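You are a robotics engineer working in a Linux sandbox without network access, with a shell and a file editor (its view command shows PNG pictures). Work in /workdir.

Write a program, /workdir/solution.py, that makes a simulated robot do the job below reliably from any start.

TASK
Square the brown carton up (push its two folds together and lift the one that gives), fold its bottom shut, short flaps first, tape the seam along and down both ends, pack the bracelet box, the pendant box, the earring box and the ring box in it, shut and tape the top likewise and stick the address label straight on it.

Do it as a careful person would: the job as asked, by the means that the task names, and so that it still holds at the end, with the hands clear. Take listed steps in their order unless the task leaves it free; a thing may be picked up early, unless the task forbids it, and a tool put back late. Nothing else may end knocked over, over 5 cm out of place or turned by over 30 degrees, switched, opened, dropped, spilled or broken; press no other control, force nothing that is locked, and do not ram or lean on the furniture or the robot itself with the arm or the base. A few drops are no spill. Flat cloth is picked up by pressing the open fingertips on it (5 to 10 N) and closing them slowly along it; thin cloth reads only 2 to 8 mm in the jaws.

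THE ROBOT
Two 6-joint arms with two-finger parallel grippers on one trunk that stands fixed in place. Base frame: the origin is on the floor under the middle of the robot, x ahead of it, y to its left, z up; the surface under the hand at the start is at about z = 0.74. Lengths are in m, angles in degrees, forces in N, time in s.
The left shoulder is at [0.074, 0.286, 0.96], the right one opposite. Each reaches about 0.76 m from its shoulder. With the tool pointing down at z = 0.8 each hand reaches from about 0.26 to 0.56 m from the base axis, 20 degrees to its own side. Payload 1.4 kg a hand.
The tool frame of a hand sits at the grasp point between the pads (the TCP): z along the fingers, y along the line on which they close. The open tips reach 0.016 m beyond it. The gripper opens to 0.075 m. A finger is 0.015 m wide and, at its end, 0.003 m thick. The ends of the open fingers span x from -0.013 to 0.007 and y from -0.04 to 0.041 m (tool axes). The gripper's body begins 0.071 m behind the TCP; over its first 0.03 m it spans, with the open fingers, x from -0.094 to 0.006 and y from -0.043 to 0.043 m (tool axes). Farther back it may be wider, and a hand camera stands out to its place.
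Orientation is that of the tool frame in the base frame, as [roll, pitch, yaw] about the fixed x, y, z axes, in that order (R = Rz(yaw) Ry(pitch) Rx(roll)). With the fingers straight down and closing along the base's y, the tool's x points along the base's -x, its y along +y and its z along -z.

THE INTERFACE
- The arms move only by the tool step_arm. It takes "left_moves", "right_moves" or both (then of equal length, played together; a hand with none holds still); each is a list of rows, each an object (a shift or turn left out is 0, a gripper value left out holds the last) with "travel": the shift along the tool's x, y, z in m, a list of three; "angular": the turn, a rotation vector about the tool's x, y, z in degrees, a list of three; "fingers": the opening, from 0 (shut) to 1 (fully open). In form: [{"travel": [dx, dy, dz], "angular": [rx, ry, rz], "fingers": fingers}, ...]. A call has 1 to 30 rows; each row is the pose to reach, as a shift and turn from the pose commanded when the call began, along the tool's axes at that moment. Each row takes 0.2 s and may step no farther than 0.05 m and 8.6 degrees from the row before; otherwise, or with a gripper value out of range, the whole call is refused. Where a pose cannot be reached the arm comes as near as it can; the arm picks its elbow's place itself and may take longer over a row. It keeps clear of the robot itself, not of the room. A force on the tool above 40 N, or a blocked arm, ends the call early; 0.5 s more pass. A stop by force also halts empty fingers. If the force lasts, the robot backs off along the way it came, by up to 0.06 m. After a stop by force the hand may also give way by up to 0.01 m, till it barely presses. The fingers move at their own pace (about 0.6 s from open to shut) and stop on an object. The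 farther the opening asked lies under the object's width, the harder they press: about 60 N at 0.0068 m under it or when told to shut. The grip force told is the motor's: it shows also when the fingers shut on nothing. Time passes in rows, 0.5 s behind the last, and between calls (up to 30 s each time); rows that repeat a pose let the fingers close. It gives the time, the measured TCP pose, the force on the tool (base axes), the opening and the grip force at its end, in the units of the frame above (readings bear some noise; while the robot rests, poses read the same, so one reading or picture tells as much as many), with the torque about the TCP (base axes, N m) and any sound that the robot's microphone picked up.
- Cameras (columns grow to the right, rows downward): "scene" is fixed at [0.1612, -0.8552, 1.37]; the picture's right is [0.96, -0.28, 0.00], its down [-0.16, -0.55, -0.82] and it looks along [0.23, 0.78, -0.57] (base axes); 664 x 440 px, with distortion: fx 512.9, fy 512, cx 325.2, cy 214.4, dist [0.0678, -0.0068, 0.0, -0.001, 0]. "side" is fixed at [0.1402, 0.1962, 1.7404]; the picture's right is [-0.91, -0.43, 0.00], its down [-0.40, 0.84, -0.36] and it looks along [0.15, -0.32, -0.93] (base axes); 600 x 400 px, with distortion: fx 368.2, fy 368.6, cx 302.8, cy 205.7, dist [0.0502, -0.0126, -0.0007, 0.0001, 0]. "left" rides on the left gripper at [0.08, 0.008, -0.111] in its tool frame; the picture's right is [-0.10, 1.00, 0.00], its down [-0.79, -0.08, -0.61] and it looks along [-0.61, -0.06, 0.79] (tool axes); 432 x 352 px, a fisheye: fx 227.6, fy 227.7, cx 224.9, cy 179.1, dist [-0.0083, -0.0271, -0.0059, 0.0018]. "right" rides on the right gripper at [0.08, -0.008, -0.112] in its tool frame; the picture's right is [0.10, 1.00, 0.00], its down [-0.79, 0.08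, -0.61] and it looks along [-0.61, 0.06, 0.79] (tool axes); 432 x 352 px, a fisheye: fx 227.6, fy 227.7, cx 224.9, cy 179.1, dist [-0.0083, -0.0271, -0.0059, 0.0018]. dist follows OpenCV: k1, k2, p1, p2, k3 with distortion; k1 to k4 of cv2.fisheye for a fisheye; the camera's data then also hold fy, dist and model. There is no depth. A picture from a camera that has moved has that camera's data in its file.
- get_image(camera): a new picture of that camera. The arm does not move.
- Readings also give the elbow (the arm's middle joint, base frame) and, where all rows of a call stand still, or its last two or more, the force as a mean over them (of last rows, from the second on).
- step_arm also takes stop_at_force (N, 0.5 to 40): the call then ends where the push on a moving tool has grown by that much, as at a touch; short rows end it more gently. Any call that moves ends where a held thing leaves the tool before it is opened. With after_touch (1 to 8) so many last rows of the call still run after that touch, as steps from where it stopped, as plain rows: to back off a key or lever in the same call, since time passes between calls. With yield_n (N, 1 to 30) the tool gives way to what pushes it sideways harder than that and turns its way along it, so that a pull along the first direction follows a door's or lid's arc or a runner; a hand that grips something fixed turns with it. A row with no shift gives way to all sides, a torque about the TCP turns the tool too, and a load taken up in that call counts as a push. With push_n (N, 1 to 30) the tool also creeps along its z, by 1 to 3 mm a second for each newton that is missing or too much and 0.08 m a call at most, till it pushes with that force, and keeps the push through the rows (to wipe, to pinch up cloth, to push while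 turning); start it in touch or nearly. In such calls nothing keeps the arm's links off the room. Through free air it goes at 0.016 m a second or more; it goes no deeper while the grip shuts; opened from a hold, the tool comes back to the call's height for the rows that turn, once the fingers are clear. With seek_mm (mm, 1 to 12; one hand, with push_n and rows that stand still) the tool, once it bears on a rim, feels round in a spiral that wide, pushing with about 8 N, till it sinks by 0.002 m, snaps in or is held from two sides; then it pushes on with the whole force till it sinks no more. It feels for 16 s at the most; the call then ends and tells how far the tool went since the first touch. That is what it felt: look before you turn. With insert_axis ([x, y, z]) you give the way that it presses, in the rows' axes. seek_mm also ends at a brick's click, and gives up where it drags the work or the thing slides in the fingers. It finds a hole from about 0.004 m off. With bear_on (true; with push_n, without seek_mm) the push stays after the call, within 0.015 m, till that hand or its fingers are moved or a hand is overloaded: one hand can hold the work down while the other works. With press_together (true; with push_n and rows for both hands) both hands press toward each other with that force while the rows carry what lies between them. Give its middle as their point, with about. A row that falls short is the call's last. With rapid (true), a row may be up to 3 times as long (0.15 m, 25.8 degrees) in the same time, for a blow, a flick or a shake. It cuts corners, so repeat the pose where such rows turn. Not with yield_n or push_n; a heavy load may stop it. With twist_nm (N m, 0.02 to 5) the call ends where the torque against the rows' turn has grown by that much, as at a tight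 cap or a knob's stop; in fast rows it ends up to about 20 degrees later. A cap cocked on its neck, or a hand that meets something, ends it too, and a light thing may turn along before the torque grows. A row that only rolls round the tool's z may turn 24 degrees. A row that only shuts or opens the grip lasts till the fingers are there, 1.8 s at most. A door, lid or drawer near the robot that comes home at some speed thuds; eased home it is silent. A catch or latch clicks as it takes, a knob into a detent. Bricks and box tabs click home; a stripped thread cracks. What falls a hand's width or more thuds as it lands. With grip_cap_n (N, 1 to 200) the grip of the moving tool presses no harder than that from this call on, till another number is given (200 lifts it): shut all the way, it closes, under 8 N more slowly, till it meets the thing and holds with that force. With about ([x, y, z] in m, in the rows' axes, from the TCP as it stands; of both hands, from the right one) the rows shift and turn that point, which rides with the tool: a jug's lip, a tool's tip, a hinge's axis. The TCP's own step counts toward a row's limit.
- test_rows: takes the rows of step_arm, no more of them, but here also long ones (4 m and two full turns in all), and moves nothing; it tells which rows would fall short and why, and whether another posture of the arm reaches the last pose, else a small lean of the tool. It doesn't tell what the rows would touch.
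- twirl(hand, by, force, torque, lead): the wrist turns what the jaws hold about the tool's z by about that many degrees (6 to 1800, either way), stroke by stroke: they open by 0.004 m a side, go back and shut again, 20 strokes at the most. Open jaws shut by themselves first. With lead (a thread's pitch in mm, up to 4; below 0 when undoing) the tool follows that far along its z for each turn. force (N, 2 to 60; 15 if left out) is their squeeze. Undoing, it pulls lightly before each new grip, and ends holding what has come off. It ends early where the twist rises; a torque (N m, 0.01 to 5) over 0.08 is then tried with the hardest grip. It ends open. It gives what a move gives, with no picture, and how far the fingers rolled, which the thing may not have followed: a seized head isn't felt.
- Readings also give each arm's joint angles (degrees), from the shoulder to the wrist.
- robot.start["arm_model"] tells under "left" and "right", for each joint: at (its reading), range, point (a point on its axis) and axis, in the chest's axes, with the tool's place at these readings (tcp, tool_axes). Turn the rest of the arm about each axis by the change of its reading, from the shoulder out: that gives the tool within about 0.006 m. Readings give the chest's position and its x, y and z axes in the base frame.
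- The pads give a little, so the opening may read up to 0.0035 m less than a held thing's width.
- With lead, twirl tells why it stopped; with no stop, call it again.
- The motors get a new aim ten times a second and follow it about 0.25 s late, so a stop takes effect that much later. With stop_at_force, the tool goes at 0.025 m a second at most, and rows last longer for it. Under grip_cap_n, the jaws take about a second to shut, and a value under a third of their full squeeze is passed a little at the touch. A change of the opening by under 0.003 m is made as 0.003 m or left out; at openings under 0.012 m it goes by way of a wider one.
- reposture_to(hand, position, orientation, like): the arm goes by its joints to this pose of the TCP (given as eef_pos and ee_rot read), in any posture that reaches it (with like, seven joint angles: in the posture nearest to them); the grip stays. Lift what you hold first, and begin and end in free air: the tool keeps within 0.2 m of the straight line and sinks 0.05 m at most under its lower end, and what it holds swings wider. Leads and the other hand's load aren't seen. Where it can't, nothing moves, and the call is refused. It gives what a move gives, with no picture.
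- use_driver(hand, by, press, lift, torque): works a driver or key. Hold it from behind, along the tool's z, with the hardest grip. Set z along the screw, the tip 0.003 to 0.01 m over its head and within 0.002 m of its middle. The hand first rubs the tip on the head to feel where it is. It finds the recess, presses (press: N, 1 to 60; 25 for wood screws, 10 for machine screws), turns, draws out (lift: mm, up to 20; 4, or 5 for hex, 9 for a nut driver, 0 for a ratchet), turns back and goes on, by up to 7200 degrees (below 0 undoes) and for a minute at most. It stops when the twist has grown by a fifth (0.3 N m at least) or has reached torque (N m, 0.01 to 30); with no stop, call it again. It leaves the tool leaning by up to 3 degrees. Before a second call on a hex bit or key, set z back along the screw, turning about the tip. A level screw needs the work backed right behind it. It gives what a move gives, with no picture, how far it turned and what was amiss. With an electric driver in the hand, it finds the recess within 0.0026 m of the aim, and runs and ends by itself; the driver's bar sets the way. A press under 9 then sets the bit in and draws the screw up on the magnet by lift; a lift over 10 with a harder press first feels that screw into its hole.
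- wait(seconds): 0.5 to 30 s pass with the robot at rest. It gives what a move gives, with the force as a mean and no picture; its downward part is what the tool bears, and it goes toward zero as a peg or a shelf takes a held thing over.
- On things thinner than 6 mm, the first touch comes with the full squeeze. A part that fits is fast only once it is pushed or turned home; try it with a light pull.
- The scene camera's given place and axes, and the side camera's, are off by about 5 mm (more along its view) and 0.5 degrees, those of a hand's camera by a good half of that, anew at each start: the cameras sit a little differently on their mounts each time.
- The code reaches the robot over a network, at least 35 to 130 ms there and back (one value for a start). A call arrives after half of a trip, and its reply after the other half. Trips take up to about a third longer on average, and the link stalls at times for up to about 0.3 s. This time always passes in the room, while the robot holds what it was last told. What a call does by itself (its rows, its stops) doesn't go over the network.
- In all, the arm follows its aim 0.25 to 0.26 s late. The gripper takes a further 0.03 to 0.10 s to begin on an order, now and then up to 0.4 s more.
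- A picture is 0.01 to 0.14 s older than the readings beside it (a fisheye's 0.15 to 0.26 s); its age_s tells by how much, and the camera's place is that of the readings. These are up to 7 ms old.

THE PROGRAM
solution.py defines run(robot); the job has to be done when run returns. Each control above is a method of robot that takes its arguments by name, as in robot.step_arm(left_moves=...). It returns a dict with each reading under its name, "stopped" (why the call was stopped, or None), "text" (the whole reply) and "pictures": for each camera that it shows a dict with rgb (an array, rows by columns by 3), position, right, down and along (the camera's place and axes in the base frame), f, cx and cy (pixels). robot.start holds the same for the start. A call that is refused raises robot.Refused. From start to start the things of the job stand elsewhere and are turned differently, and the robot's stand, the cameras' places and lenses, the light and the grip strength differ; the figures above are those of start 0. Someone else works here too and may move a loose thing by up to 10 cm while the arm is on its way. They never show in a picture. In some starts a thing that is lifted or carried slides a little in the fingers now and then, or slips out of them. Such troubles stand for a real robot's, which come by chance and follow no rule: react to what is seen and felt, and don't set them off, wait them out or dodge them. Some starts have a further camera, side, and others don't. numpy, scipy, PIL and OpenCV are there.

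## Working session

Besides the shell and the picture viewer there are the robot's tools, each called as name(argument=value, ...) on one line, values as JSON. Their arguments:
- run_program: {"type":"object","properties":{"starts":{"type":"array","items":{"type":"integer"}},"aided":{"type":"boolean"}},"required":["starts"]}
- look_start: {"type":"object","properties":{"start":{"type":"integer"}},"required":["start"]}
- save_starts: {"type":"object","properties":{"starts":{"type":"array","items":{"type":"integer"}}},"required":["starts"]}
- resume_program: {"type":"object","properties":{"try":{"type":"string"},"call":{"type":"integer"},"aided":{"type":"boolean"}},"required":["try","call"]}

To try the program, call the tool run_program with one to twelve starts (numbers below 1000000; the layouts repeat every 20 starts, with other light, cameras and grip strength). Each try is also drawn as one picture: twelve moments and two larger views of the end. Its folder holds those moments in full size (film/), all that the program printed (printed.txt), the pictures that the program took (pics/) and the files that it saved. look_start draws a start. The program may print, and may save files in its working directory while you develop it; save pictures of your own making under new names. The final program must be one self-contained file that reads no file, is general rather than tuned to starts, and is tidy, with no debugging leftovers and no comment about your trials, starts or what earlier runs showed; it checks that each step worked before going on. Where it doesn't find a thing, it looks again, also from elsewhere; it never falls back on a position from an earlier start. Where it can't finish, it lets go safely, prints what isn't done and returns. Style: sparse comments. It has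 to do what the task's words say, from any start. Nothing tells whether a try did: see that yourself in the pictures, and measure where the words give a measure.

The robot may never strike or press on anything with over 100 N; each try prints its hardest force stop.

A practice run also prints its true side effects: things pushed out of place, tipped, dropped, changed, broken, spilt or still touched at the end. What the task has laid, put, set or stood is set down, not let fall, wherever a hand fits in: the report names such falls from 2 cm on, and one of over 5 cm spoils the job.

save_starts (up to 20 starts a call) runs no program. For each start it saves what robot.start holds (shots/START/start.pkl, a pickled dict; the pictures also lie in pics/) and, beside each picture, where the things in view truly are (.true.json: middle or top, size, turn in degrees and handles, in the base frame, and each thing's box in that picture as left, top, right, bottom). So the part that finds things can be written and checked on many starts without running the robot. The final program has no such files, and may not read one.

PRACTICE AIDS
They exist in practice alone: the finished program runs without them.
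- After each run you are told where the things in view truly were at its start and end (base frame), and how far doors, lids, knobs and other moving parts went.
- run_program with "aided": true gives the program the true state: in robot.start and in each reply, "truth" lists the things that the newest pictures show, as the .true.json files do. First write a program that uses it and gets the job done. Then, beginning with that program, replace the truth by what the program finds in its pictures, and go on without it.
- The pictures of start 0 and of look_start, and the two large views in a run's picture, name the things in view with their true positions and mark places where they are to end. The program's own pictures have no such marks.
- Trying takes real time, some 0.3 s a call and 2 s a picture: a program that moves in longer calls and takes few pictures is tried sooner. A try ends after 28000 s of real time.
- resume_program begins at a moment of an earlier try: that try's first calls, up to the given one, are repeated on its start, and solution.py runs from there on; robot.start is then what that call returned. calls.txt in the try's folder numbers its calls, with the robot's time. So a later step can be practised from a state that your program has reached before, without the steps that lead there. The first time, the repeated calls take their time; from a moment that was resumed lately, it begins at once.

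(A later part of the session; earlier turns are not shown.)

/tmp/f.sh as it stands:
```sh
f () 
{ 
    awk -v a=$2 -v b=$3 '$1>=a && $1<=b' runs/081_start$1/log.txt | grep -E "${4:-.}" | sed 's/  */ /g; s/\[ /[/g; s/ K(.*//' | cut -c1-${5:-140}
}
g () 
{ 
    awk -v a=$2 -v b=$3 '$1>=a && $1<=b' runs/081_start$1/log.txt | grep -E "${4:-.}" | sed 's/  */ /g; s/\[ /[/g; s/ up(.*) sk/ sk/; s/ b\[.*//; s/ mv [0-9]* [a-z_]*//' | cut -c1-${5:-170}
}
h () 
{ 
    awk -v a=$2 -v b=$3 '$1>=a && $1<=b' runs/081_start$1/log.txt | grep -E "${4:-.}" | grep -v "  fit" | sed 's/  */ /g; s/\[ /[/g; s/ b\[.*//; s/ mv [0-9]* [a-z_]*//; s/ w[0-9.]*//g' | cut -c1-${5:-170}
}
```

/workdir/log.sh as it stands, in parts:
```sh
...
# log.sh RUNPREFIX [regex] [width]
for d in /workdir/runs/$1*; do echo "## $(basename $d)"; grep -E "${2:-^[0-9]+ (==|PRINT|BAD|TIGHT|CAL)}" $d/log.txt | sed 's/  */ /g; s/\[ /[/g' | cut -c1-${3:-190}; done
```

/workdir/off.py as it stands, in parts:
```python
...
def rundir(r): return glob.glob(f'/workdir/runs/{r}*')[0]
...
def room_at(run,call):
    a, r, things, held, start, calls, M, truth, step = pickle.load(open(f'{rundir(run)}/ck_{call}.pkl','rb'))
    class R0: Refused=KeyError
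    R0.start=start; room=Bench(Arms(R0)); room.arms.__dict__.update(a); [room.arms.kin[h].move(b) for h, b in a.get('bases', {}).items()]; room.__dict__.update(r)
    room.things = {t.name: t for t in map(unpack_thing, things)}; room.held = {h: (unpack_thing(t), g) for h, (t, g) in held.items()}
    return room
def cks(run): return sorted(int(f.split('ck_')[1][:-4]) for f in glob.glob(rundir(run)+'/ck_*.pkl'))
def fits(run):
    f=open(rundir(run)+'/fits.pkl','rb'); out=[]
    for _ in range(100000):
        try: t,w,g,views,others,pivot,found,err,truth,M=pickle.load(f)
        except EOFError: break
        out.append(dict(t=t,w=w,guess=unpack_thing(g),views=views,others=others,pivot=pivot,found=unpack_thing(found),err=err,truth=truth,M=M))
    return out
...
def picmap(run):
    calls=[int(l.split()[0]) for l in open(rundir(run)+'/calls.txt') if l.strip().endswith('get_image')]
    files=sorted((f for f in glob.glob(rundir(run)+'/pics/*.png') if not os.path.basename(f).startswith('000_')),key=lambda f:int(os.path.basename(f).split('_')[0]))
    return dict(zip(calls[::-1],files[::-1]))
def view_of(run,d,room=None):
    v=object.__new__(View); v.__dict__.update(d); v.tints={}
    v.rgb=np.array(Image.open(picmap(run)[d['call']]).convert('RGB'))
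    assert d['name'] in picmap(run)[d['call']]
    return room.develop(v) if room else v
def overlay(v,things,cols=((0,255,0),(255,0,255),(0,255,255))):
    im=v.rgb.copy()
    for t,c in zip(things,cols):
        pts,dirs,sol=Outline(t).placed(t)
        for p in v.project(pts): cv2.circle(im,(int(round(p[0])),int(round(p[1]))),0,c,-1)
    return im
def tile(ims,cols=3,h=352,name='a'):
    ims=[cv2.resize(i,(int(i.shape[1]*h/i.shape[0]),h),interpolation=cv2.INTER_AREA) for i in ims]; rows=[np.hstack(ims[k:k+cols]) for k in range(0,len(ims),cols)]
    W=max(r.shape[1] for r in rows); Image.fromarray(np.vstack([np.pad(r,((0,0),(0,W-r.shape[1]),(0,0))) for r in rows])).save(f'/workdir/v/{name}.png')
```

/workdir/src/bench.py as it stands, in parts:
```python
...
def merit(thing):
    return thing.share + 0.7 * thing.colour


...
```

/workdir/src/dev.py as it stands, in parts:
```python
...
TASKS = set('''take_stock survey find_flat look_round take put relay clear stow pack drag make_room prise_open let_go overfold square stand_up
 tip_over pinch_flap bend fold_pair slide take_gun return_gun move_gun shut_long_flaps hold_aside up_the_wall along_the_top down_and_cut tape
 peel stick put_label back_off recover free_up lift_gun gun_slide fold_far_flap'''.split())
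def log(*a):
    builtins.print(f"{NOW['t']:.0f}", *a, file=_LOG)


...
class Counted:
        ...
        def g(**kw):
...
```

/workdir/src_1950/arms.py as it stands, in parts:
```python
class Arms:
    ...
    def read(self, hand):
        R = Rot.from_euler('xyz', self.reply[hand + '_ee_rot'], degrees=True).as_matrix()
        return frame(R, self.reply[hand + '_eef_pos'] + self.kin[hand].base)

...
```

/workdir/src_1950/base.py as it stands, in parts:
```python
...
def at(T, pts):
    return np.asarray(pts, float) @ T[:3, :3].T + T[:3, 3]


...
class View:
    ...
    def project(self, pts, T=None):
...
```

```bash
cd /workdir; cat src/things.py; cat > /tmp/t3.py <<'E'
exec(open('/workdir/off.py').read())
ims=[]
for s in (50,40,44,55,47,49):
    run=f'081_start{s}'; L=[l for l in open(rundir(run)+'/log.txt') if ' peel l(' in l]
    call=int(L[-1].split()[2]) if s!=50 else 854
    pm=picmap(run); c=[k for k in sorted(pm) if k>call and 'left' in pm[k]][0]
    ims.append(np.array(Image.open(pm[c]).convert('RGB')))
run='081_start48'; F=[f for f in fits(run) if f['t']>942 and f['t']<944 and f['found'].name=='earring box']
room=room_at(run,cks(run)[10])
a=F[1]; g=max(F,key=lambda f:merit(f['found']))
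for d in a['views']:
    if d['name'] in('scene','left','side'): ims.append(overlay(view_of(run,d),[a['found'],g['found']]))
tile(ims,3,330)
E
python3 /tmp/t3.py
```

```text
LONG, WIDE, FLAP, BOARD = 0.2, 0.14, 0.0715, 0.0035
HALF = vec(0.1035, 0.1195, 0.0735)
HIGH, LOW, FLOOR, FEEDER = 0.1675, 0.098, 0.0075, 0.075
BOXES = {'bracelet box': (0.12, 0.042, 0.026), 'pendant box': (0.08, 0.056, 0.03),
         'earring box': (0.066, 0.052, 0.028), 'ring box': (0.05, 0.05, 0.038)}
TINTS = {'carton': lambda u, v, l: np.minimum(2 * u + 0.1, -v) / 0.25,
         'tape gun': lambda u, v, l: (u + 0.4 * np.minimum(v, 0) - 0.3) / 0.4,
         'bracelet box': lambda u, v, l: (-u - 0.7 * np.abs(v)) / 0.2,
         'pendant box': lambda u, v, l: (v - np.maximum(u, 0) - 0.04) / 0.13,
         'earring box': lambda u, v, l: (l - 0.05) / 0.3 * (np.hypot(u, v) < 0.25),
         'ring box': lambda u, v, l: (u + 1.5 * np.minimum(v, 0)) / 0.35,
         'label': lambda u, v, l: (l + 0.1) / 0.4 * (np.hypot(u, v) < 0.25),
         'table': lambda u, v, l: np.minimum(2 - np.hypot(u, v) / 0.09, 5 - np.abs(l + 0.2) / 0.1)}


def plates(skew=90.0, mouth=(0, 0, 0, 0), foot=(0, 0, 0, 0)):
    """Pose and size of each wall and its two flaps, seen from the wall that lies on the table; the mouth is towards -y."""
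    parts, corner = [], vec(-LONG / 2, 0, BOARD)
    for k in range(4):
        length, half = ((LONG, 0.048), (WIDE, 0.044))[k % 2]
        R = turn(Y, -(skew * (k % 2) + 180 * (k // 2)))
        wall = frame(R, corner + R @ vec(length / 2, 0, -BOARD / 2))
        corner = corner + R[:, 0] * length
        parts.append((wall, vec(length, 2 * half, BOARD)))
        for side, folds in ((-1, mouth), (1, foot)):
            crease = frame(turn(X, side * folds[k]), (0, side * half, 0))
            parts.append((wall @ crease @ frame(p=(0, side * FLAP / 2, 0)), vec(length - 0.005, FLAP, BOARD)))
    return parts


class Thing:
    """Something made of blocks (pose, size), whose shape may depend on settings that are known to within spread."""
    spread, turns, least = (), range(-60, 61, 15), 0.55

    def __init__(self, name, T, settings=()):
        self.name, self.T, self.settings = name, T, vec(*settings)

    def moved(self, T, settings=None):
        thing = copy(self)
        thing.T, thing.settings = T, self.settings if settings is None else vec(*settings)
        return thing

    def corners(self):
        return np.vstack([at(P, cuboid(size)) for P, size in self.shape(*self.settings)])

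    def extent(self):
        """Corners of the blocks that the arms have to keep off."""
        corners = np.vstack([self.corners(), (0, 0, 0)])
        return [block(*zip(corners.min(0), corners.max(0)))]

    def bulk(self):
        return [around(self.T, piece) for piece in self.extent()]


class Lying(Thing):
    """The carton, flat or opened, on one of its long walls."""
    spread = (10,)

    def __init__(self, T, skew, taped=False):
        super().__init__('carton', T, [skew])
        self.taped = taped

    def shape(self, skew):
        return plates(skew, foot=[90 * self.taped] * 4)


class Standing(Thing):
    """The carton, mouth up, on its open lower flaps (HIGH) or on its taped bottom (LOW)."""
    spread = (3, 4, 4, 4, 4)

    def __init__(self, T, height, folds=(0, 0, 0, 0)):
        super().__init__('carton', T, [90, *folds])
        self.height = height

    def shape(self, skew, *folds):
        middle = vec(0, 0, BOARD) + turn(Y, -skew) @ X * WIDE / 2
        upright = frame(turn(X, -90), (0, 0, self.height - 0.048)) @ frame(p=-middle)
        return [(upright @ P, size) for P, size in plates(skew, folds, [90 * (self.height == LOW)] * 4)]

    @property
    def mouth(self):
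        return self.T @ frame(p=self.height * Z)

    @property
    def folds(self):
        return self.settings[1:]

    def folded(self, angles):
        return self.moved(self.T, [self.settings[0]] + [angles.get(k, a) for k, a in enumerate(self.folds)])


class Box(Thing):
    turns = range(-90, 90, 15)

    def __init__(self, name, T, size):
        super().__init__(name, T)
        self.size = vec(*size)

    def shape(self):
        shown = 0.002 if self.name == 'earring box' else self.size[2]  # its sides look like the table
        return [(frame(p=(0, 0, self.size[2] - shown / 2)), vec(*self.size[:2], shown))]


class Gun(Thing):
    turns, least = range(-180, 180, 15), 0.4

    def shape(self):
        """Its red parts: the roll's hub and the handle."""
        hub = [(frame(turn(Z, a), (0.033, 0.0075, 0.054)), vec(0.0725, 0.0194, 0.002)) for a in range(0, 180, 30)]
        return hub + [(frame(p=(-0.093, -0.018, 0.029)), vec(0.12, 0.022, 0.03))]

    def extent(self):
        return [block((-0.153, -0.02), (-0.03, -0.006), (0.012, 0.046)), block((-0.018, 0.084), (-0.045, 0.06), (0, 0.058)),
                block((0.084, 0.154), (-0.063, -0.015), (0, 0.058))]


class Label(Thing):
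    """Its x runs from the end that hangs over the feeder to the end that sticks on it."""

    def __init__(self, T, height):
        super().__init__('label', T)
        self.height = height

    def shape(self):
        return [(frame(p=(0, 0, self.height - 0.0005)), vec(0.1, 0.06, 0.001))]

    def extent(self):
        return [block((-0.05, 0.05), (-0.03, 0.03), self.height + vec(-0.01, 0.002))]


class Feeder(Thing):
    def shape(self):
        return [(frame(p=(0.033, 0, FEEDER / 2)), vec(0.118, 0.12, FEEDER))]
```

View /workdir/v/a.png

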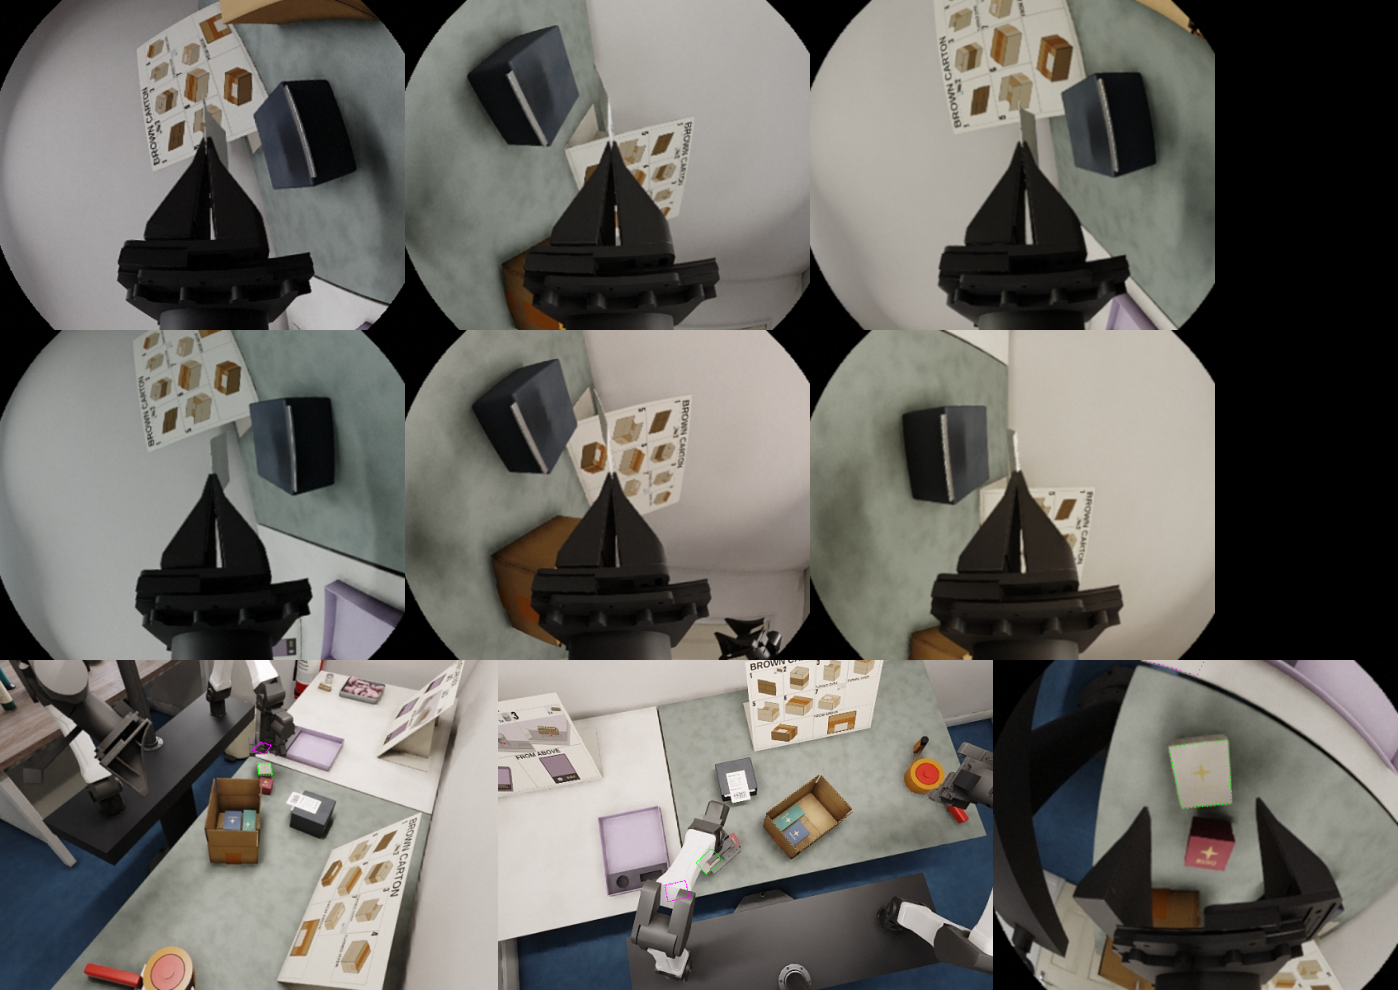

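```bash
cd /workdir; source /tmp/f.sh; for a in "44 112 131" "44 1030 1045" "46 1036 1051" "53 813 828" "48 132 147" "50 741 756" "41 180 197"; do set -- $a; echo "--- $a"; f $1 $2 $3 ' see|PRINT| mv|TIGHT' 120 | tail -7; done
```

```text
--- 44 112 131
125 mv 87 take r(426,36,62) lag(2,3,3) 0.7d F[-6,-7,0] w74.5
126 mv 88 take r(423,29,55) lag(-2,-4,-3) 0.7d F[0,1,2] w74.5
127 mv 89 take r(423,29,56) lag(-1,-3,-3) 0.8d F[-5,-8,0] w74.5
128 mv 90 take r(425,33,32) lag(1,-0,3) 0.5d F[0,0,4] w74.5
130 mv 91 take r(429,34,37) lag(5,1,9) 1.7d F[-6,-9,2] w26.9
130 PRINT square: the earring box was missed
131 mv 92 back_off l(275,336,255) lag(1,1,-2) 0.3d F[-6,-2,-4] w75.1
--- 44 1030 1045
1038 mv 658 take l(429,65,95) lag(-1,1,-1) 0.7d F[0,1,3] w75.1
1040 mv 659 take l(436,60,56) lag(-1,2,-2) 0.6d F[2,1,3] w75.1
1040 mv 660 take l(436,57,57) lag(-1,-1,-1) 0.6d F[6,-2,-2] w75.1
1042 mv 661 take l(435,60,27) lag(-2,2,-1) 0.9d F[1,1,6] w75.1
1044 mv 662 take l(446,48,35) lag(9,-10,7) 3.8d F[-1,2,4] w23.8
1044 PRINT pack: the earring box was missed
1045 mv 663 back_off l(447,46,37) lag(10,-13,8) 4.3d F[0,2,4] w23.1
--- 46 1036 1051
1043 mv 657 take r(631,53,51) lag(0,-3,-3) 0.8d F[-7,-6,0] w75.0
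1044 mv 658 take r(628,56,51) lag(-3,-1,-3) 0.8d F[6,3,-2] w75.0
1045 mv 659 take r(632,55,54) lag(2,-2,-0) 0.6d F[-2,-3,1] w75.0
1047 mv 660 take r(638,62,42) lag(7,6,18) 2.4d F[-2,-3,3] w75.0
1050 mv 661 take r(637,59,37) lag(6,3,13) 2.3d F[-6,-4,2] w0.0
1050 PRINT pack: the earring box was missed
1051 mv 662 back_off l(282,340,259) lag(3,2,-1) 0.5d F[-6,-2,-4] w29.5
--- 53 813 828
822 mv 517 take l(365,268,99) lag(-0,2,-1) 0.2d F[1,2,3] w75.0
822 see take earr Bo(365,264) -93 s0.96 c0.69 d1.1 ERR(4,-1) -0.2 z0.754 tilt0
824 mv 520 take l(364,263,59) lag(-1,-1,-1) 0.7d F[2,2,4] w75.0
825 mv 521 take l(362,266,28) lag(-2,2,-2) 0.6d F[0,0,4] w75.0
827 mv 522 take l(364,263,28) lag(-0,-0,-2) 0.5d F[6,2,-4] w21.6
827 PRINT pack: the earring box was missed
828 mv 523 back_off l(360,265,28) lag(-4,1,-2) 0.8d F[4,1,-3] w0.0
--- 48 132 147
139 mv 99 take l(583,-85,69) lag(3,-6,10) 1.5d F[3,-1,2] w75.2
140 mv 100 take l(577,-77,47) lag(-3,2,-13) 1.1d F[14,-12,-2] w75.2
141 mv 101 take l(581,-80,62) lag(1,-1,2) 0.7d F[-1,1,-4] w75.2
142 mv 102 take l(582,-82,42) lag(2,-3,13) 1.1d F[2,-1,3] w75.2
146 mv 103 take l(597,-88,53) lag(17,-9,24) 5.5d F[10,-9,4] w16.8
146 PRINT square: the pendant box was missed
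147 mv 104 back_off l(598,-88,56) lag(18,-9,26) 5.9d F[-9,7,2] w16.0
--- 50 741 756
750 mv 462 take r(294,91,67) lag(1,5,6) 1.0d F[-6,-7,1] w74.7
751 mv 463 take r(294,85,59) lag(0,-1,-3) 0.3d F[-1,0,3] w74.7
752 mv 464 take r(293,85,60) lag(0,-1,-2) 0.6d F[-3,-2,-2] w74.7
753 mv 465 take r(291,85,36) lag(-2,-1,4) 0.7d F[0,1,5] w74.7
755 mv 466 take r(289,83,35) lag(-4,-2,4) 1.3d F[1,3,5] w26.3
755 PRINT pack: the pendant box was missed
756 mv 467 back_off l(284,333,258) lag(2,1,-2) 0.6d F[-3,-4,-3] w29.6
--- 41 180 197
190 mv 109 take r(670,-13,63) lag(6,1,7) 1.7d F[-6,-4,5] w74.7
191 mv 110 take r(670,-10,62) lag(5,4,7) 1.9d F[7,3,5] w74.6
192 mv 111 take r(669,-10,62) lag(5,5,7) 1.8d F[5,1,5] w74.6
193 mv 112 take r(676,-6,60) lag(12,9,35) 4.2d F[-4,-4,10] w74.6
196 mv 113 take r(674,-12,45) lag(9,3,20) 2.8d F[-8,-5,7] w0.0
196 PRINT square: the earring box was missed
197 mv 114 back_off l(275,344,259) lag(0,2,-1) 0.6d F[-5,-2,-4] w75.0
```

```bash
cd /workdir; for a in "46 480" "48 514" "57 427" "41 1110" "47 608" "58 536" "58 1213"; do set -- $a; echo "--- $a"; awk -v t=$2 '$1>=t-25 && $1<=t' runs/081_start$1/log.txt | grep -E '==| see| mv|PRINT' | sed 's/  */ /g; s/ up([^)]*)//; s/ lag([^)]*)//' | cut -c1-190 | (grep '==' ; true); awk -v t=$2 '$1>=t-25 && $1<=t' runs/081_start$1/log.txt | grep -E ' see| mv' | sed 's/  */ /g; s/ up([^)]*)//' | cut -c1-170 | tail -4; done
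```

```text
--- 46 480
466 == bend 2 call 267 cpu 33 K(412,-140,119) yaw-86 sk87 b[38,88,33,88] t[0,-,-,1]
477 mv 270 pinch_flap r(464,-223,265) lag(1,0,-1) 0.5d F[-8,2,-2] w29.5 K(412,-140,119) yaw-86 sk87 b[38,88,33,88] t[-,0,2,-]
477 see pinch_flap cart St(411,-145) -86 [86, 38, 85, 33, 88] s0.87 c0.80 d1.4 ERR(0,5) 0.1 K(412,-140,119) yaw-86 sk87 b[38,88,33,88] t[-,0,2,-]
479 mv 273 pinch_flap r(457,-225,226) lag(-2,2,9) 2.3d F[0,0,5] w29.4 K(419,-140,119) yaw-83 sk87 b[38,89,57,88] t[-,0,2,-]
480 mv 274 pinch_flap r(460,-226,220) lag(1,-0,4) 1.5d F[2,-2,5] w0.0 K(419,-140,119) yaw-83 sk87 b[38,88,45,88] t[-,0,2,-]
--- 48 514
501 == bend 2 call 309 cpu 34 K(405,-147,119) yaw-83 sk87 b[38,89,32,88] t[0,-,-,0]
512 mv 311 pinch_flap r(461,-226,265) lag(1,-1,-2) 0.7d F[0,-2,4] w29.6 K(405,-147,119) yaw-83 sk87 b[38,89,32,88] t[-,0,2,-]
512 see pinch_flap cart St(404,-149) -83 [87, 38, 85, 31, 88] s0.89 c0.83 d1.5 ERR(1,2) -0.8 K(405,-147,119) yaw-83 sk87 b[38,89,32,88] t[-,0,2,-]
514 mv 314 pinch_flap r(455,-226,228) lag(-2,2,11) 2.5d F[0,1,6] w29.6 K(417,-150,120) yaw-78 sk87 b[38,89,58,88] t[-,0,3,-]
514 mv 315 pinch_flap r(456,-226,227) lag(-0,1,10) 2.5d F[-2,2,5] w0.0 K(424,-153,119) yaw-75 sk87 b[38,89,52,88] t[-,0,2,-]
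--- 57 427
419 == bend 2 call 248 cpu 19 K(402,-146,119) yaw-91 sk87 b[38,89,35,88] t[0,-,-,-0]
425 mv 250 pinch_flap l(446,-65,265) lag(0,-0,0) 0.5d F[0,1,-4] w29.4 K(402,-146,119) yaw-91 sk87 b[38,89,35,88] t[-,-,1,-0]
425 see pinch_flap cart St(408,-146) -91 [88, 39, 88, 34, 84] s0.94 c0.85 d1.4 ERR(-6,0) 0.0 K(402,-146,119) yaw-91 sk87 b[38,89,35,88] t[-,-,1,-0]
427 mv 253 pinch_flap l(452,-68,234) lag(3,-5,19) 2.8d F[0,0,5] w29.4 K(419,-149,125) yaw-92 sk87 b[38,89,57,88] t[-,-,3,-0]
427 mv 254 pinch_flap l(449,-65,219) lag(-0,-2,3) 0.5d F[-1,-1,4] w0.0 K(404,-149,119) yaw-92 sk87 b[38,89,40,88] t[-,-,1,-0]
--- 41 1110
1097 == bend 2 call 572 cpu 105 K(408,-144,119) yaw-85 sk87 b[38,88,33,88] t[0,-,-,0]
1107 mv 574 pinch_flap r(461,-224,265) lag(2,1,-2) 0.7d F[-8,3,-1] w29.5 K(408,-144,119) yaw-85 sk87 b[38,88,33,88] t[-,0,2,-]
1107 see pinch_flap cart St(406,-147) -85 [85, 39, 82, 32, 89] s0.82 c0.75 d1.5 ERR(2,4) -0.9 K(408,-144,119) yaw-85 sk87 b[38,88,33,88] t[-,0,2,-]
1109 mv 577 pinch_flap r(457,-226,223) lag(0,2,6) 1.3d F[1,0,6] w29.4 K(408,-144,119) yaw-85 sk87 b[38,89,49,88] t[-,0,2,-]
1110 mv 578 pinch_flap r(455,-227,215) lag(-1,0,-2) 0.6d F[-1,2,2] w0.0 K(408,-144,119) yaw-86 sk87 b[38,88,40,88] t[-,0,1,-]
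--- 47 608
596 == bend 2 call 382 cpu 42 K(406,-145,119) yaw-87 sk87 b[38,88,32,88] t[0,-,-,-0]
606 mv 384 pinch_flap r(457,-230,265) lag(1,-1,-1) 0.4d F[-1,-2,3] w29.7 K(406,-145,119) yaw-87 sk87 b[38,88,32,88] t[-,0,1,-]
606 see pinch_flap cart St(405,-148) -86 [88, 39, 86, 33, 88] s0.94 c0.83 d1.5 ERR(1,2) -0.2 K(406,-145,119) yaw-87 sk87 b[38,88,32,88] t[-,0,1,-]
607 mv 387 pinch_flap r(448,-226,228) lag(-3,3,13) 2.3d F[0,0,6] w29.6 K(420,-141,119) yaw-84 sk87 b[38,89,58,88] t[-,0,3,-]
608 mv 388 pinch_flap r(449,-227,226) lag(-1,2,10) 2.4d F[-2,1,5] w0.0 K(426,-143,120) yaw-81 sk87 b[38,89,53,88] t[-,0,3,-]
--- 58 536
521 == bend 2 call 310 cpu 27 K(407,-140,119) yaw-86 sk87 b[37,89,32,88] t[1,-,-,-0]
534 mv 312 pinch_flap r(461,-217,266) lag(0,-1,-1) 0.3d F[1,-2,3] w29.5 K(408,-140,119) yaw-86 sk87 b[37,89,32,88] t[-,0,2,-]
534 see pinch_flap cart St(407,-142) -86 [88, 37, 87, 31, 88] s0.91 c0.86 d1.3 ERR(1,2) 0.1 K(408,-140,119) yaw-86 sk87 b[37,89,32,88] t[-,0,2,-]
535 mv 315 pinch_flap r(453,-222,226) lag(-3,1,9) 1.9d F[1,0,5] w29.5 K(409,-140,119) yaw-86 sk87 b[37,89,54,88] t[-,0,2,-]
536 mv 316 pinch_flap r(456,-224,218) lag(1,-1,0) 0.5d F[3,0,4] w0.0 K(409,-140,119) yaw-86 sk87 b[37,89,41,88] t[-,0,2,-]
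--- 58 1213
1196 == bend 2 call 728 cpu 40 K(397,-145,50) yaw-97 sk90 b[90,-,90,90] t[39,86,39,86]
1210 mv 731 pinch_flap r(436,-232,198) lag(0,-0,-2) 0.7d F[0,-2,4] w29.5 K(397,-145,50) yaw-97 sk90 b[90,-,90,90] t[39,86,39,86]
1210 see pinch_flap cart St(397,-148) -97 [91, 38, 82, 28, 78] s0.85 c0.80 d1.4 ERR(-0,3) -0.2 K(397,-145,50) yaw-97 sk90 b[90,-,90,90] t[39,86,39,86]
1211 mv 734 pinch_flap r(434,-236,158) lag(1,1,9) 1.6d F[1,-1,5] w29.5 K(397,-145,50) yaw-97 sk90 b[90,-,90,90] t[48,86,39,86]
1213 mv 735 pinch_flap r(434,-237,147) lag(-0,-0,-2) 0.3d F[1,0,2] w0.0 K(397,-145,50) yaw-97 sk90 b[90,-,90,90] t[39,86,39,86]
```

```bash
cd /workdir; T(){ awk -v a=$2 -v b=$3 '$1>=a && $1<=b' runs/081_start$1/log.txt | grep -E "${4:-.}" | sed 's/  */ /g; s/ up([^)]*)//; s/ t\[.*//; s/ mv [0-9]*//; s/ w[0-9.]* / /; s/along_the_top/top/; s/up_the_wall/up/; s/down_and_cut/down/;s/ sk[0-9]*//' | cut -c1-${5:-150}; }; declare -f T >> /tmp/f.sh; for s in 40 44 46 48 50 53 55 57 41 47 49 58; do echo $s $(grep -E 'gunslide' runs/081_start$s/log.txt | sed 's/.*\[/[/; s/  */ /g' | tr '\n' ' '); done; echo; T 46 560 690 'gunsl|shut_long|up_the|along|down_|TEXT|hold_as' | awk '/TEXT/{sub(/.*TEXT [0-9]+/,""); printf " <%s>", substr($0,1,40); next}{printf "\n%s",$0}' | cut -c1-150
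```

```text
40 [-0.6 -1.7 -1. ] [-0.7 -1.7 -0.1] [-1.6 -1.5 -2.6] [-1.8 -1.8 -1.8]
44 [ 0.3 -1.8 -1. ] [ 0.2 -1.5 -0.4] [ 2.4 -1.2 0.5] [ 6.8 -0.9 0.3]
46 [-4.1 -0.7 -9.8] [-4. -0.5 -8.3] [-0.5 -1.3 -5.2] [-0.3 -0.6 -4.1] [-2.4 -1.5 -6.3] [-2.3 -0.8 -5.2]
48 [-2.7 -2.2 -2.6] [-2.4 -1.8 -1.1]
50 [-5.4 -1.7 -2.2] [-5.9 -1.8 -1.9] [-1.9 -2.9 -1.9] [-2.1 -2.7 -1.4]
53 [-1.9 -1.4 -1.5] [-1.9 -1.3 -0.8] [-0.9 -1.9 -0.3] [-0.8 -1.4 0.2]
55 [ 1.4 -2.3 -1.8] [ 3. -1.6 -3.3] [-1.6 -1.5 -2.8] [ 1.9 -1.3 -4.7]
57 [ 1.7 -1.8 -0.2] [ 1.9 -2. 1.1] [-0.1 -2.2 -0.2] [ 1.4 -1.8 -3.6]
41 [-3.6 -2.3 -3.7] [-3.5 -2.1 -2.3]
47 [ 1.2 -1.1 -2.8] [ 1.3 -1. -1.7] [ 2. -1.8 -1.6] [ 2. -1.4 -0.9] [ 0.3 -1.3 -2.1] [ 0.2 -1.2 -1.4]
49 [-0.6 -1. -2.7] [-0.9 -1. -1.9] [-2.1 -0.8 -5.2] [-2.3 -0.8 -4.4] [ 2.1 -1.3 -1.8] [ 1.9 -1.3 -1. ] [ 3.6 -1.5 -2.2] [ 3.4 -1.4 -1.5]
58 [ 0.5 -0.3 -0.5] [ 0.2 -0.5 -0. ] [-3.1 -0.4 -2.9] [-3.3 -0.5 -2.2]


560 shut_long_flaps l(407,-133,200) lag(7,-11,9) 3.9d F[4,-3,11] K(434,-155,119) yaw-40 b[72,89,73,89]
561 shut_long_flaps l(404,-133,190) lag(6,-14,7) 4.6d F[4,-4,13] K(434,-155,119) yaw-40 b[82,90,83,89]
562 shut_long_flaps l(404,-131,184) lag(6,-15,1) 4.3d F[4,-7,13] K(435,-152,119) yaw-40 b[90,90,90,90]
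564 up r(626,-315,285) lag(4,-8,16) 5.8d F[-8,3,-8] K(435,-152,119) yaw-40 b[90,90,90,90]
565 up r(620,-303,269) lag(-2,4,1) 2.1d F[-16,6,-8] K(435,-152,119) yaw-40 b[90,90,90,90]
566 up r(619,-303,268) lag(-2,4,-0) 1.6d F[12,-6,-1] K(435,-152,119) yaw-40 b[90,90,90,90]
568 up r(621,-305,266) lag(-1,2,-3) 0.6d F[3,-1,-6] K(435,-152,119) yaw-40 b[90,90,90,90]
570 up r(610,-293,262) lag(3,2,-6) 1.0d F[11,-8,-4] K(436,-151,119) yaw-40 b[90,90,90,90]
571 up r(610,-292,273) lag(5,5,-6) 1.2d F[6,-1,-8] K(435,-150,119) yaw-40 b[90,90,90,90]
572 up r(609,-292,284) lag(5,6,-6) 1.0d F[7,-2,-8] K(435,-150,119) yaw-40 b[90,90,90,90]
573 up r(608,-293,294) lag(5,6,-7) 1.2d F[5,-1,-9] K(435,-150,119) yaw-39 b[90,90,90,90]
574 up r(608,-294,306) lag(5,6,-5) 1.0d F[-4,2,-9] K(435,-150,119) yaw-40 b[90,90,90,90] < heard: rip>
575 up r(608,-295,313) lag(5,6,-7) 1.0d F[-5,1,-10] K(435,-150,119) yaw-39 b[90,90,90,90]
576 up r(605,-302,317) lag(3,-1,-5) 0.5d F[3,0,-9] K(435,-149,119) yaw-40 b[90,90,90,90]
578 up r(600,-297,350) lag(1,-2,1) 0.5d F[1,-2,-7] K(435,-149,119) yaw-39 b[90,90,90,90] < heard: rip>
580 up r(577,-274,352) lag(-1,-0,-4) 1.6d F[13,-6,2] K(435,-149,119) yaw-39 b[90,90,90,90]
581 up r(563,-261,354) lag(-2,-1,-2) 1.6d F[12,-6,0] K(435,-149,119) yaw-39 b[90,90,90,90]
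582 up r(561,-257,353) lag(-1,-2,-3) 1.3d F[11,-5,5] K(435,-149,119) yaw-39 b[90,90,90,90]
584 up r(559,-256,353) lag(-0,-5,-3) 1.3d F[8,-5,8] K(435,-149,119) yaw-39 b[90,90,90,90]
585 up r(551,-246,357) lag(2,-5,-2) 1.1d F[9,-4,8] K(436,-149,119) yaw-40 b[90,90,90,90]
587 up r(539,-235,361) lag(6,-8,-1) 2.5d F[8,-3,7] K(436,-149,119) yaw-39 b[90,90,90,90]
589 up r(523,-223,365) lag(10,-10,1) 4.0d F[7,-4,7] K(436,-149,119) yaw-39 b[90,90,90,90]
591 hold_aside l(403,-123,191) lag(5,-7,8) 2.7d F[0,1,-5] K(435,-149,119) yaw-39 b[89,90,90,90]
592 hold_aside l(399,-120,239) lag(1,-4,6) 1.5d F[-8,8,-4] K(435,-150,119) yaw-40 b[88,90,90,90] < heard: rip>
596 hold_aside l(491,-111,196) lag(-0,1,-4) 1.0d F[0,0,2] K(433,-151,119) yaw-40 b[53,90,90,90]
597 hold_aside l(490,-112,194) lag(-0,0,-7) 0.5d F[12,-6,-2] K(433,-151,119) yaw-40 b[53,90,90,90]
598 hold_aside l(492,-112,198) lag(1,0,-2) 0.5d F[-2,-1,-4] K(433,-151,119) yaw-40 b[53,90,90,90]
600 hold_aside l(492,-112,188) lag(1,0,11) 1.0d F[-1,0,4] K(433,-151,119) yaw-40 b[53,90,90,90]
601 hold_aside l(492,-112,172) lag(1,0,-5) 0.9d F[-6,2,15] K(433,-151,119) yaw-40 b[53,90,90,90]
602 top r(501,-205,366) lag(9,-9,-1) 3.5d F[7,-3,6] K(433,-151,119) yaw-40 b[53,90,90,90]
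604 top r(480,-190,366) lag(7,-8,-2) 2.8d F[6,-2,7] K(433,-151,119) yaw-40 b[53,90,90,90]
605 top r(464,-175,368) lag(6,-6,-2) 2.5d F[7,-2,5] K(434,-151,119) yaw-40 b[53,90,90,90]
607 top r(449,-162,368) lag(6,-5,-2) 1.9d F[6,-2,6] K(434,-151,119) yaw-40 b[53,90,90,90]
608 top r(435,-149,368) lag(6,-4,-2) 1.6d F[5,-1,6] K(434,-151,119) yaw-39 b[53,90,90,90]
610 top r(420,-137,367) lag(5,-4,-3) 1.9d F[6,-2,5] K(434,-151,119) yaw-39 b[53,90,90,90]
611 top r(405,-125,367) lag(4,-5,-2) 1.4d F[6,-1,5] K(434,-151,119) yaw-39 b[53,90,90,90]
612 top r(390,-113,365) lag(3,-5,-2) 1.2d F[4,-1,6] K(434,-151,119) yaw-39 b[53,90,90,90]
614 top r(377,-100,363) lag(4,-5,-2) 1.3d F[4,0,6] K(434,-151,119) yaw-39 b[53,90,90,90]
615 top r(361,-87,360) lag(3,-5,-3) 1.3d F[4,1,6] K(434,-151,119) yaw-39 b[53,90,90,90]
617 top r(348,-74,358) lag(4,-5,-2) 1.3d F[5,1,6] K(434,-151,119) yaw-39 b[53,90,90,90]
618 top r(331,-61,355) lag(2,-4,-0) 1.1d F[4,0,5] K(434,-151,119) yaw-39 b[53,90,90,90]
620 top r(317,-51,351) lag(1,-4,-0) 1.0d F[3,0,6] K(434,-151,119) yaw-39 b[53,90,90,90]
621 top r(307,-35,345) lag(6,-1,-2) 1.8d F[3,-2,8] K(434,-151,119) yaw-40 b[53,90,90,90]
622 top r(290,-24,339) lag(5,-2,-2) 1.6d F[2,-1,8] K(434,-151,119) yaw-40 b[53,90,90,90]
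623 top r(275,-13,334) lag(-3,2,-1) 1.1d F[2,-1,0] K(434,-151,119) yaw-40 b[53,90,90,90]
624 top r(270,-10,337) lag(-1,-1,-3) 1.7d F[0,-6,-9] K(434,-151,119) yaw-40 b[53,90,90,90]
626 top r(259,1,328) lag(-0,-1,-6) 2.5d F[1,-2,-1] K(434,-151,119) yaw-40 b[53,90,90,90]
627 top r(255,7,311) lag(1,-2,-3) 1.9d F[2,-1,1] K(434,-151,119) yaw-40 b[53,90,90,90]
628 top r(253,11,297) lag(1,0,-3) 1.5d F[2,-1,0] K(434,-151,119) yaw-40 b[53,90,90,90]
630 down r(255,8,301) lag(1,-1,5) 0.4d F[2,8,-2] K(435,-152,119) yaw-40 b[53,90,90,90]
631 down r(255,8,293) lag(4,0,2) 1.8d F[-3,2,0] K(439,-155,119) yaw-40 b[53,90,90,90]
632 down r(254,7,284) lag(5,-0,4) 2.1d F[-2,2,1] K(439,-155,119) yaw-40 b[53,90,90,90]
634 down r(254,6,274) lag(5,-0,4) 2.1d F[-1,2,1] K(439,-155,119) yaw-40 b[53,90,90,90]
635 down r(253,6,263) lag(4,-0,2) 2.0d F[-1,3,2] K(439,-155,119) yaw-40 b[53,90,90,90]
636 down r(252,5,257) lag(4,-1,4) 2.1d F[-1,3,1] K(439,-155,119) yaw-40 b[53,90,90,90]
638 down r(252,4,248) lag(4,-1,3) 2.0d F[-2,2,1] K(439,-155,119) yaw-40 b[53,90,90,90]
640 down r(264,-7,265) lag(3,-3,6) 2.6d F[-6,4,-10] K(439,-155,119) yaw-40 b[53,90,90,90]
642 down r(278,-18,277) lag(1,-1,8) 3.1d F[-6,4,-10] K(439,-155,119) yaw-39 b[53,90,90,90]
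644 down r(296,-32,292) lag(1,-0,13) 2.9d F[-6,4,-8] K(441,-153,119) yaw-39 b[53,90,90,90]
646 down r(312,-45,306) lag(1,3,23) 4.2d F[-7,6,-7] K(442,-153,119) yaw-39 b[53,90,90,90]
647 down r(285,-30,274) lag(-4,6,3) 2.0d F[1,1,2] K(442,-153,119) yaw-39 b[52,90,90,90]
648 down r(279,-25,277) lag(0,-0,-1) 1.3d F[-1,-7,-8] K(442,-153,119) yaw-39 b[46,90,90,90]
650 down r(269,-14,284) lag(-0,-2,-5) 1.3d F[0,-7,-8] K(442,-153,119) yaw-39 b[46,90,90,90]
652 down r(257,3,312) lag(1,0,-2) 1.3d F[-1,-6,-8] K(442,-153,119) yaw-39 b[46,90,90,90]
654 down r(248,6,351) lag(-1,-4,6) 0.4d F[3,-2,-9] K(442,-153,119) yaw-39 b[46,90,90,90]
```

```bash
cd /workdir; source /tmp/f.sh; T 46 525 545 'take_gun|lift_gun|gunsl' 120| tail -8; cat > /tmp/t4.py <<'E'
exec(open('/workdir/off.py').read())
import re
ims=[]
for s in (40,44,46,48,50,53,55,57,41,47,49,58):
    run=f'081_start{s}'; L=open(rundir(run)+'/log.txt').read().split('\n'); F=fits(run)
    G=[(int(l.split()[0]),[float(x) for x in re.findall(r'-?\d+\.\d*',l.split('[')[1])]) for l in L if 'gunslide' in l]
    ends=[int(l.split()[0]) for a,l in zip(L[1:],L) if 'down_and_cut' in l and ' mv ' in l and 'down_and_cut' not in a and 'TEXT' not in a]
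    for e in ends:
        g=[x for x in G if x[0]<e][-2:]
        c=[f for f in F if f['t']>e and f['found'].name=='carton' and isinstance(f['found'],Standing)]
        if not c: continue
        f=[x for x in c if x['t']==c[0]['t']][-1]; d=[v for v in f['views'] if v['name']=='side'] or [v for v in f['views'] if v['name']=='scene']
        v=view_of(run,d[0]); S=f['found'].mouth
        pts=np.stack(np.meshgrid(np.arange(-0.12,0.12,0.001),np.arange(0.085,-0.085,-0.001),0.002),-1)[:,:,0]
        px=v.project(at(S,pts)).astype(np.float32); im=cv2.remap(v.rgb,px[...,0],px[...,1],cv2.INTER_CUBIC)
        im=np.clip(im*1.25,0,255).astype(np.uint8)
        for y in (85-24,85,85+24): im[y,:12]=im[y,-12:]=(0,255,0)
        cv2.putText(im,f'{s} t{e} {g[0][1][2]:.1f} {g[1][1][2]:.1f}',(2,12),0,0.45,(0,255,255),1); ims.append(im)
tile(ims,6,170)
E
python3 /tmp/t4.py
```

```text
530 take_gun r(431,-549,116) lag(2,-1,4) 0.9d F[0,-1,-4] K(434,-155,119) yaw-40 b[38,88,34,88]
530 see take_gun tape Gu(481,-498) 30 s0.78 c0.77 d1.2 ERR(1,6) 0.1 z0.769 tilt0
532 take_gun r(441,-543,48) lag(-0,-2,2) 0.4d F[0,-2,4] K(434,-155,119) yaw-40 b[38,88,-,88]
533 take_gun r(441,-543,47) lag(-0,-1,1) 0.5d F[-1,-2,3] K(434,-155,119) yaw-40 b[38,88,-,88]
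534 take_gun r(450,-541,33) lag(3,-3,6) 1.0d F[-5,3,3] K(434,-155,119) yaw-40 b[38,88,-,88]
535 take_gun r(452,-539,34) lag(5,-1,7) 1.5d F[4,-4,4] K(434,-155,119) yaw-40 b[38,88,-,88]
535 gunslide gun_slide [-4.1 -0.7 -9.8]
538 lift_gun r(450,-537,150) lag(3,2,2) 0.8d F[0,0,-9] K(434,-155,119) yaw-40 b[38,88,34,88]
```

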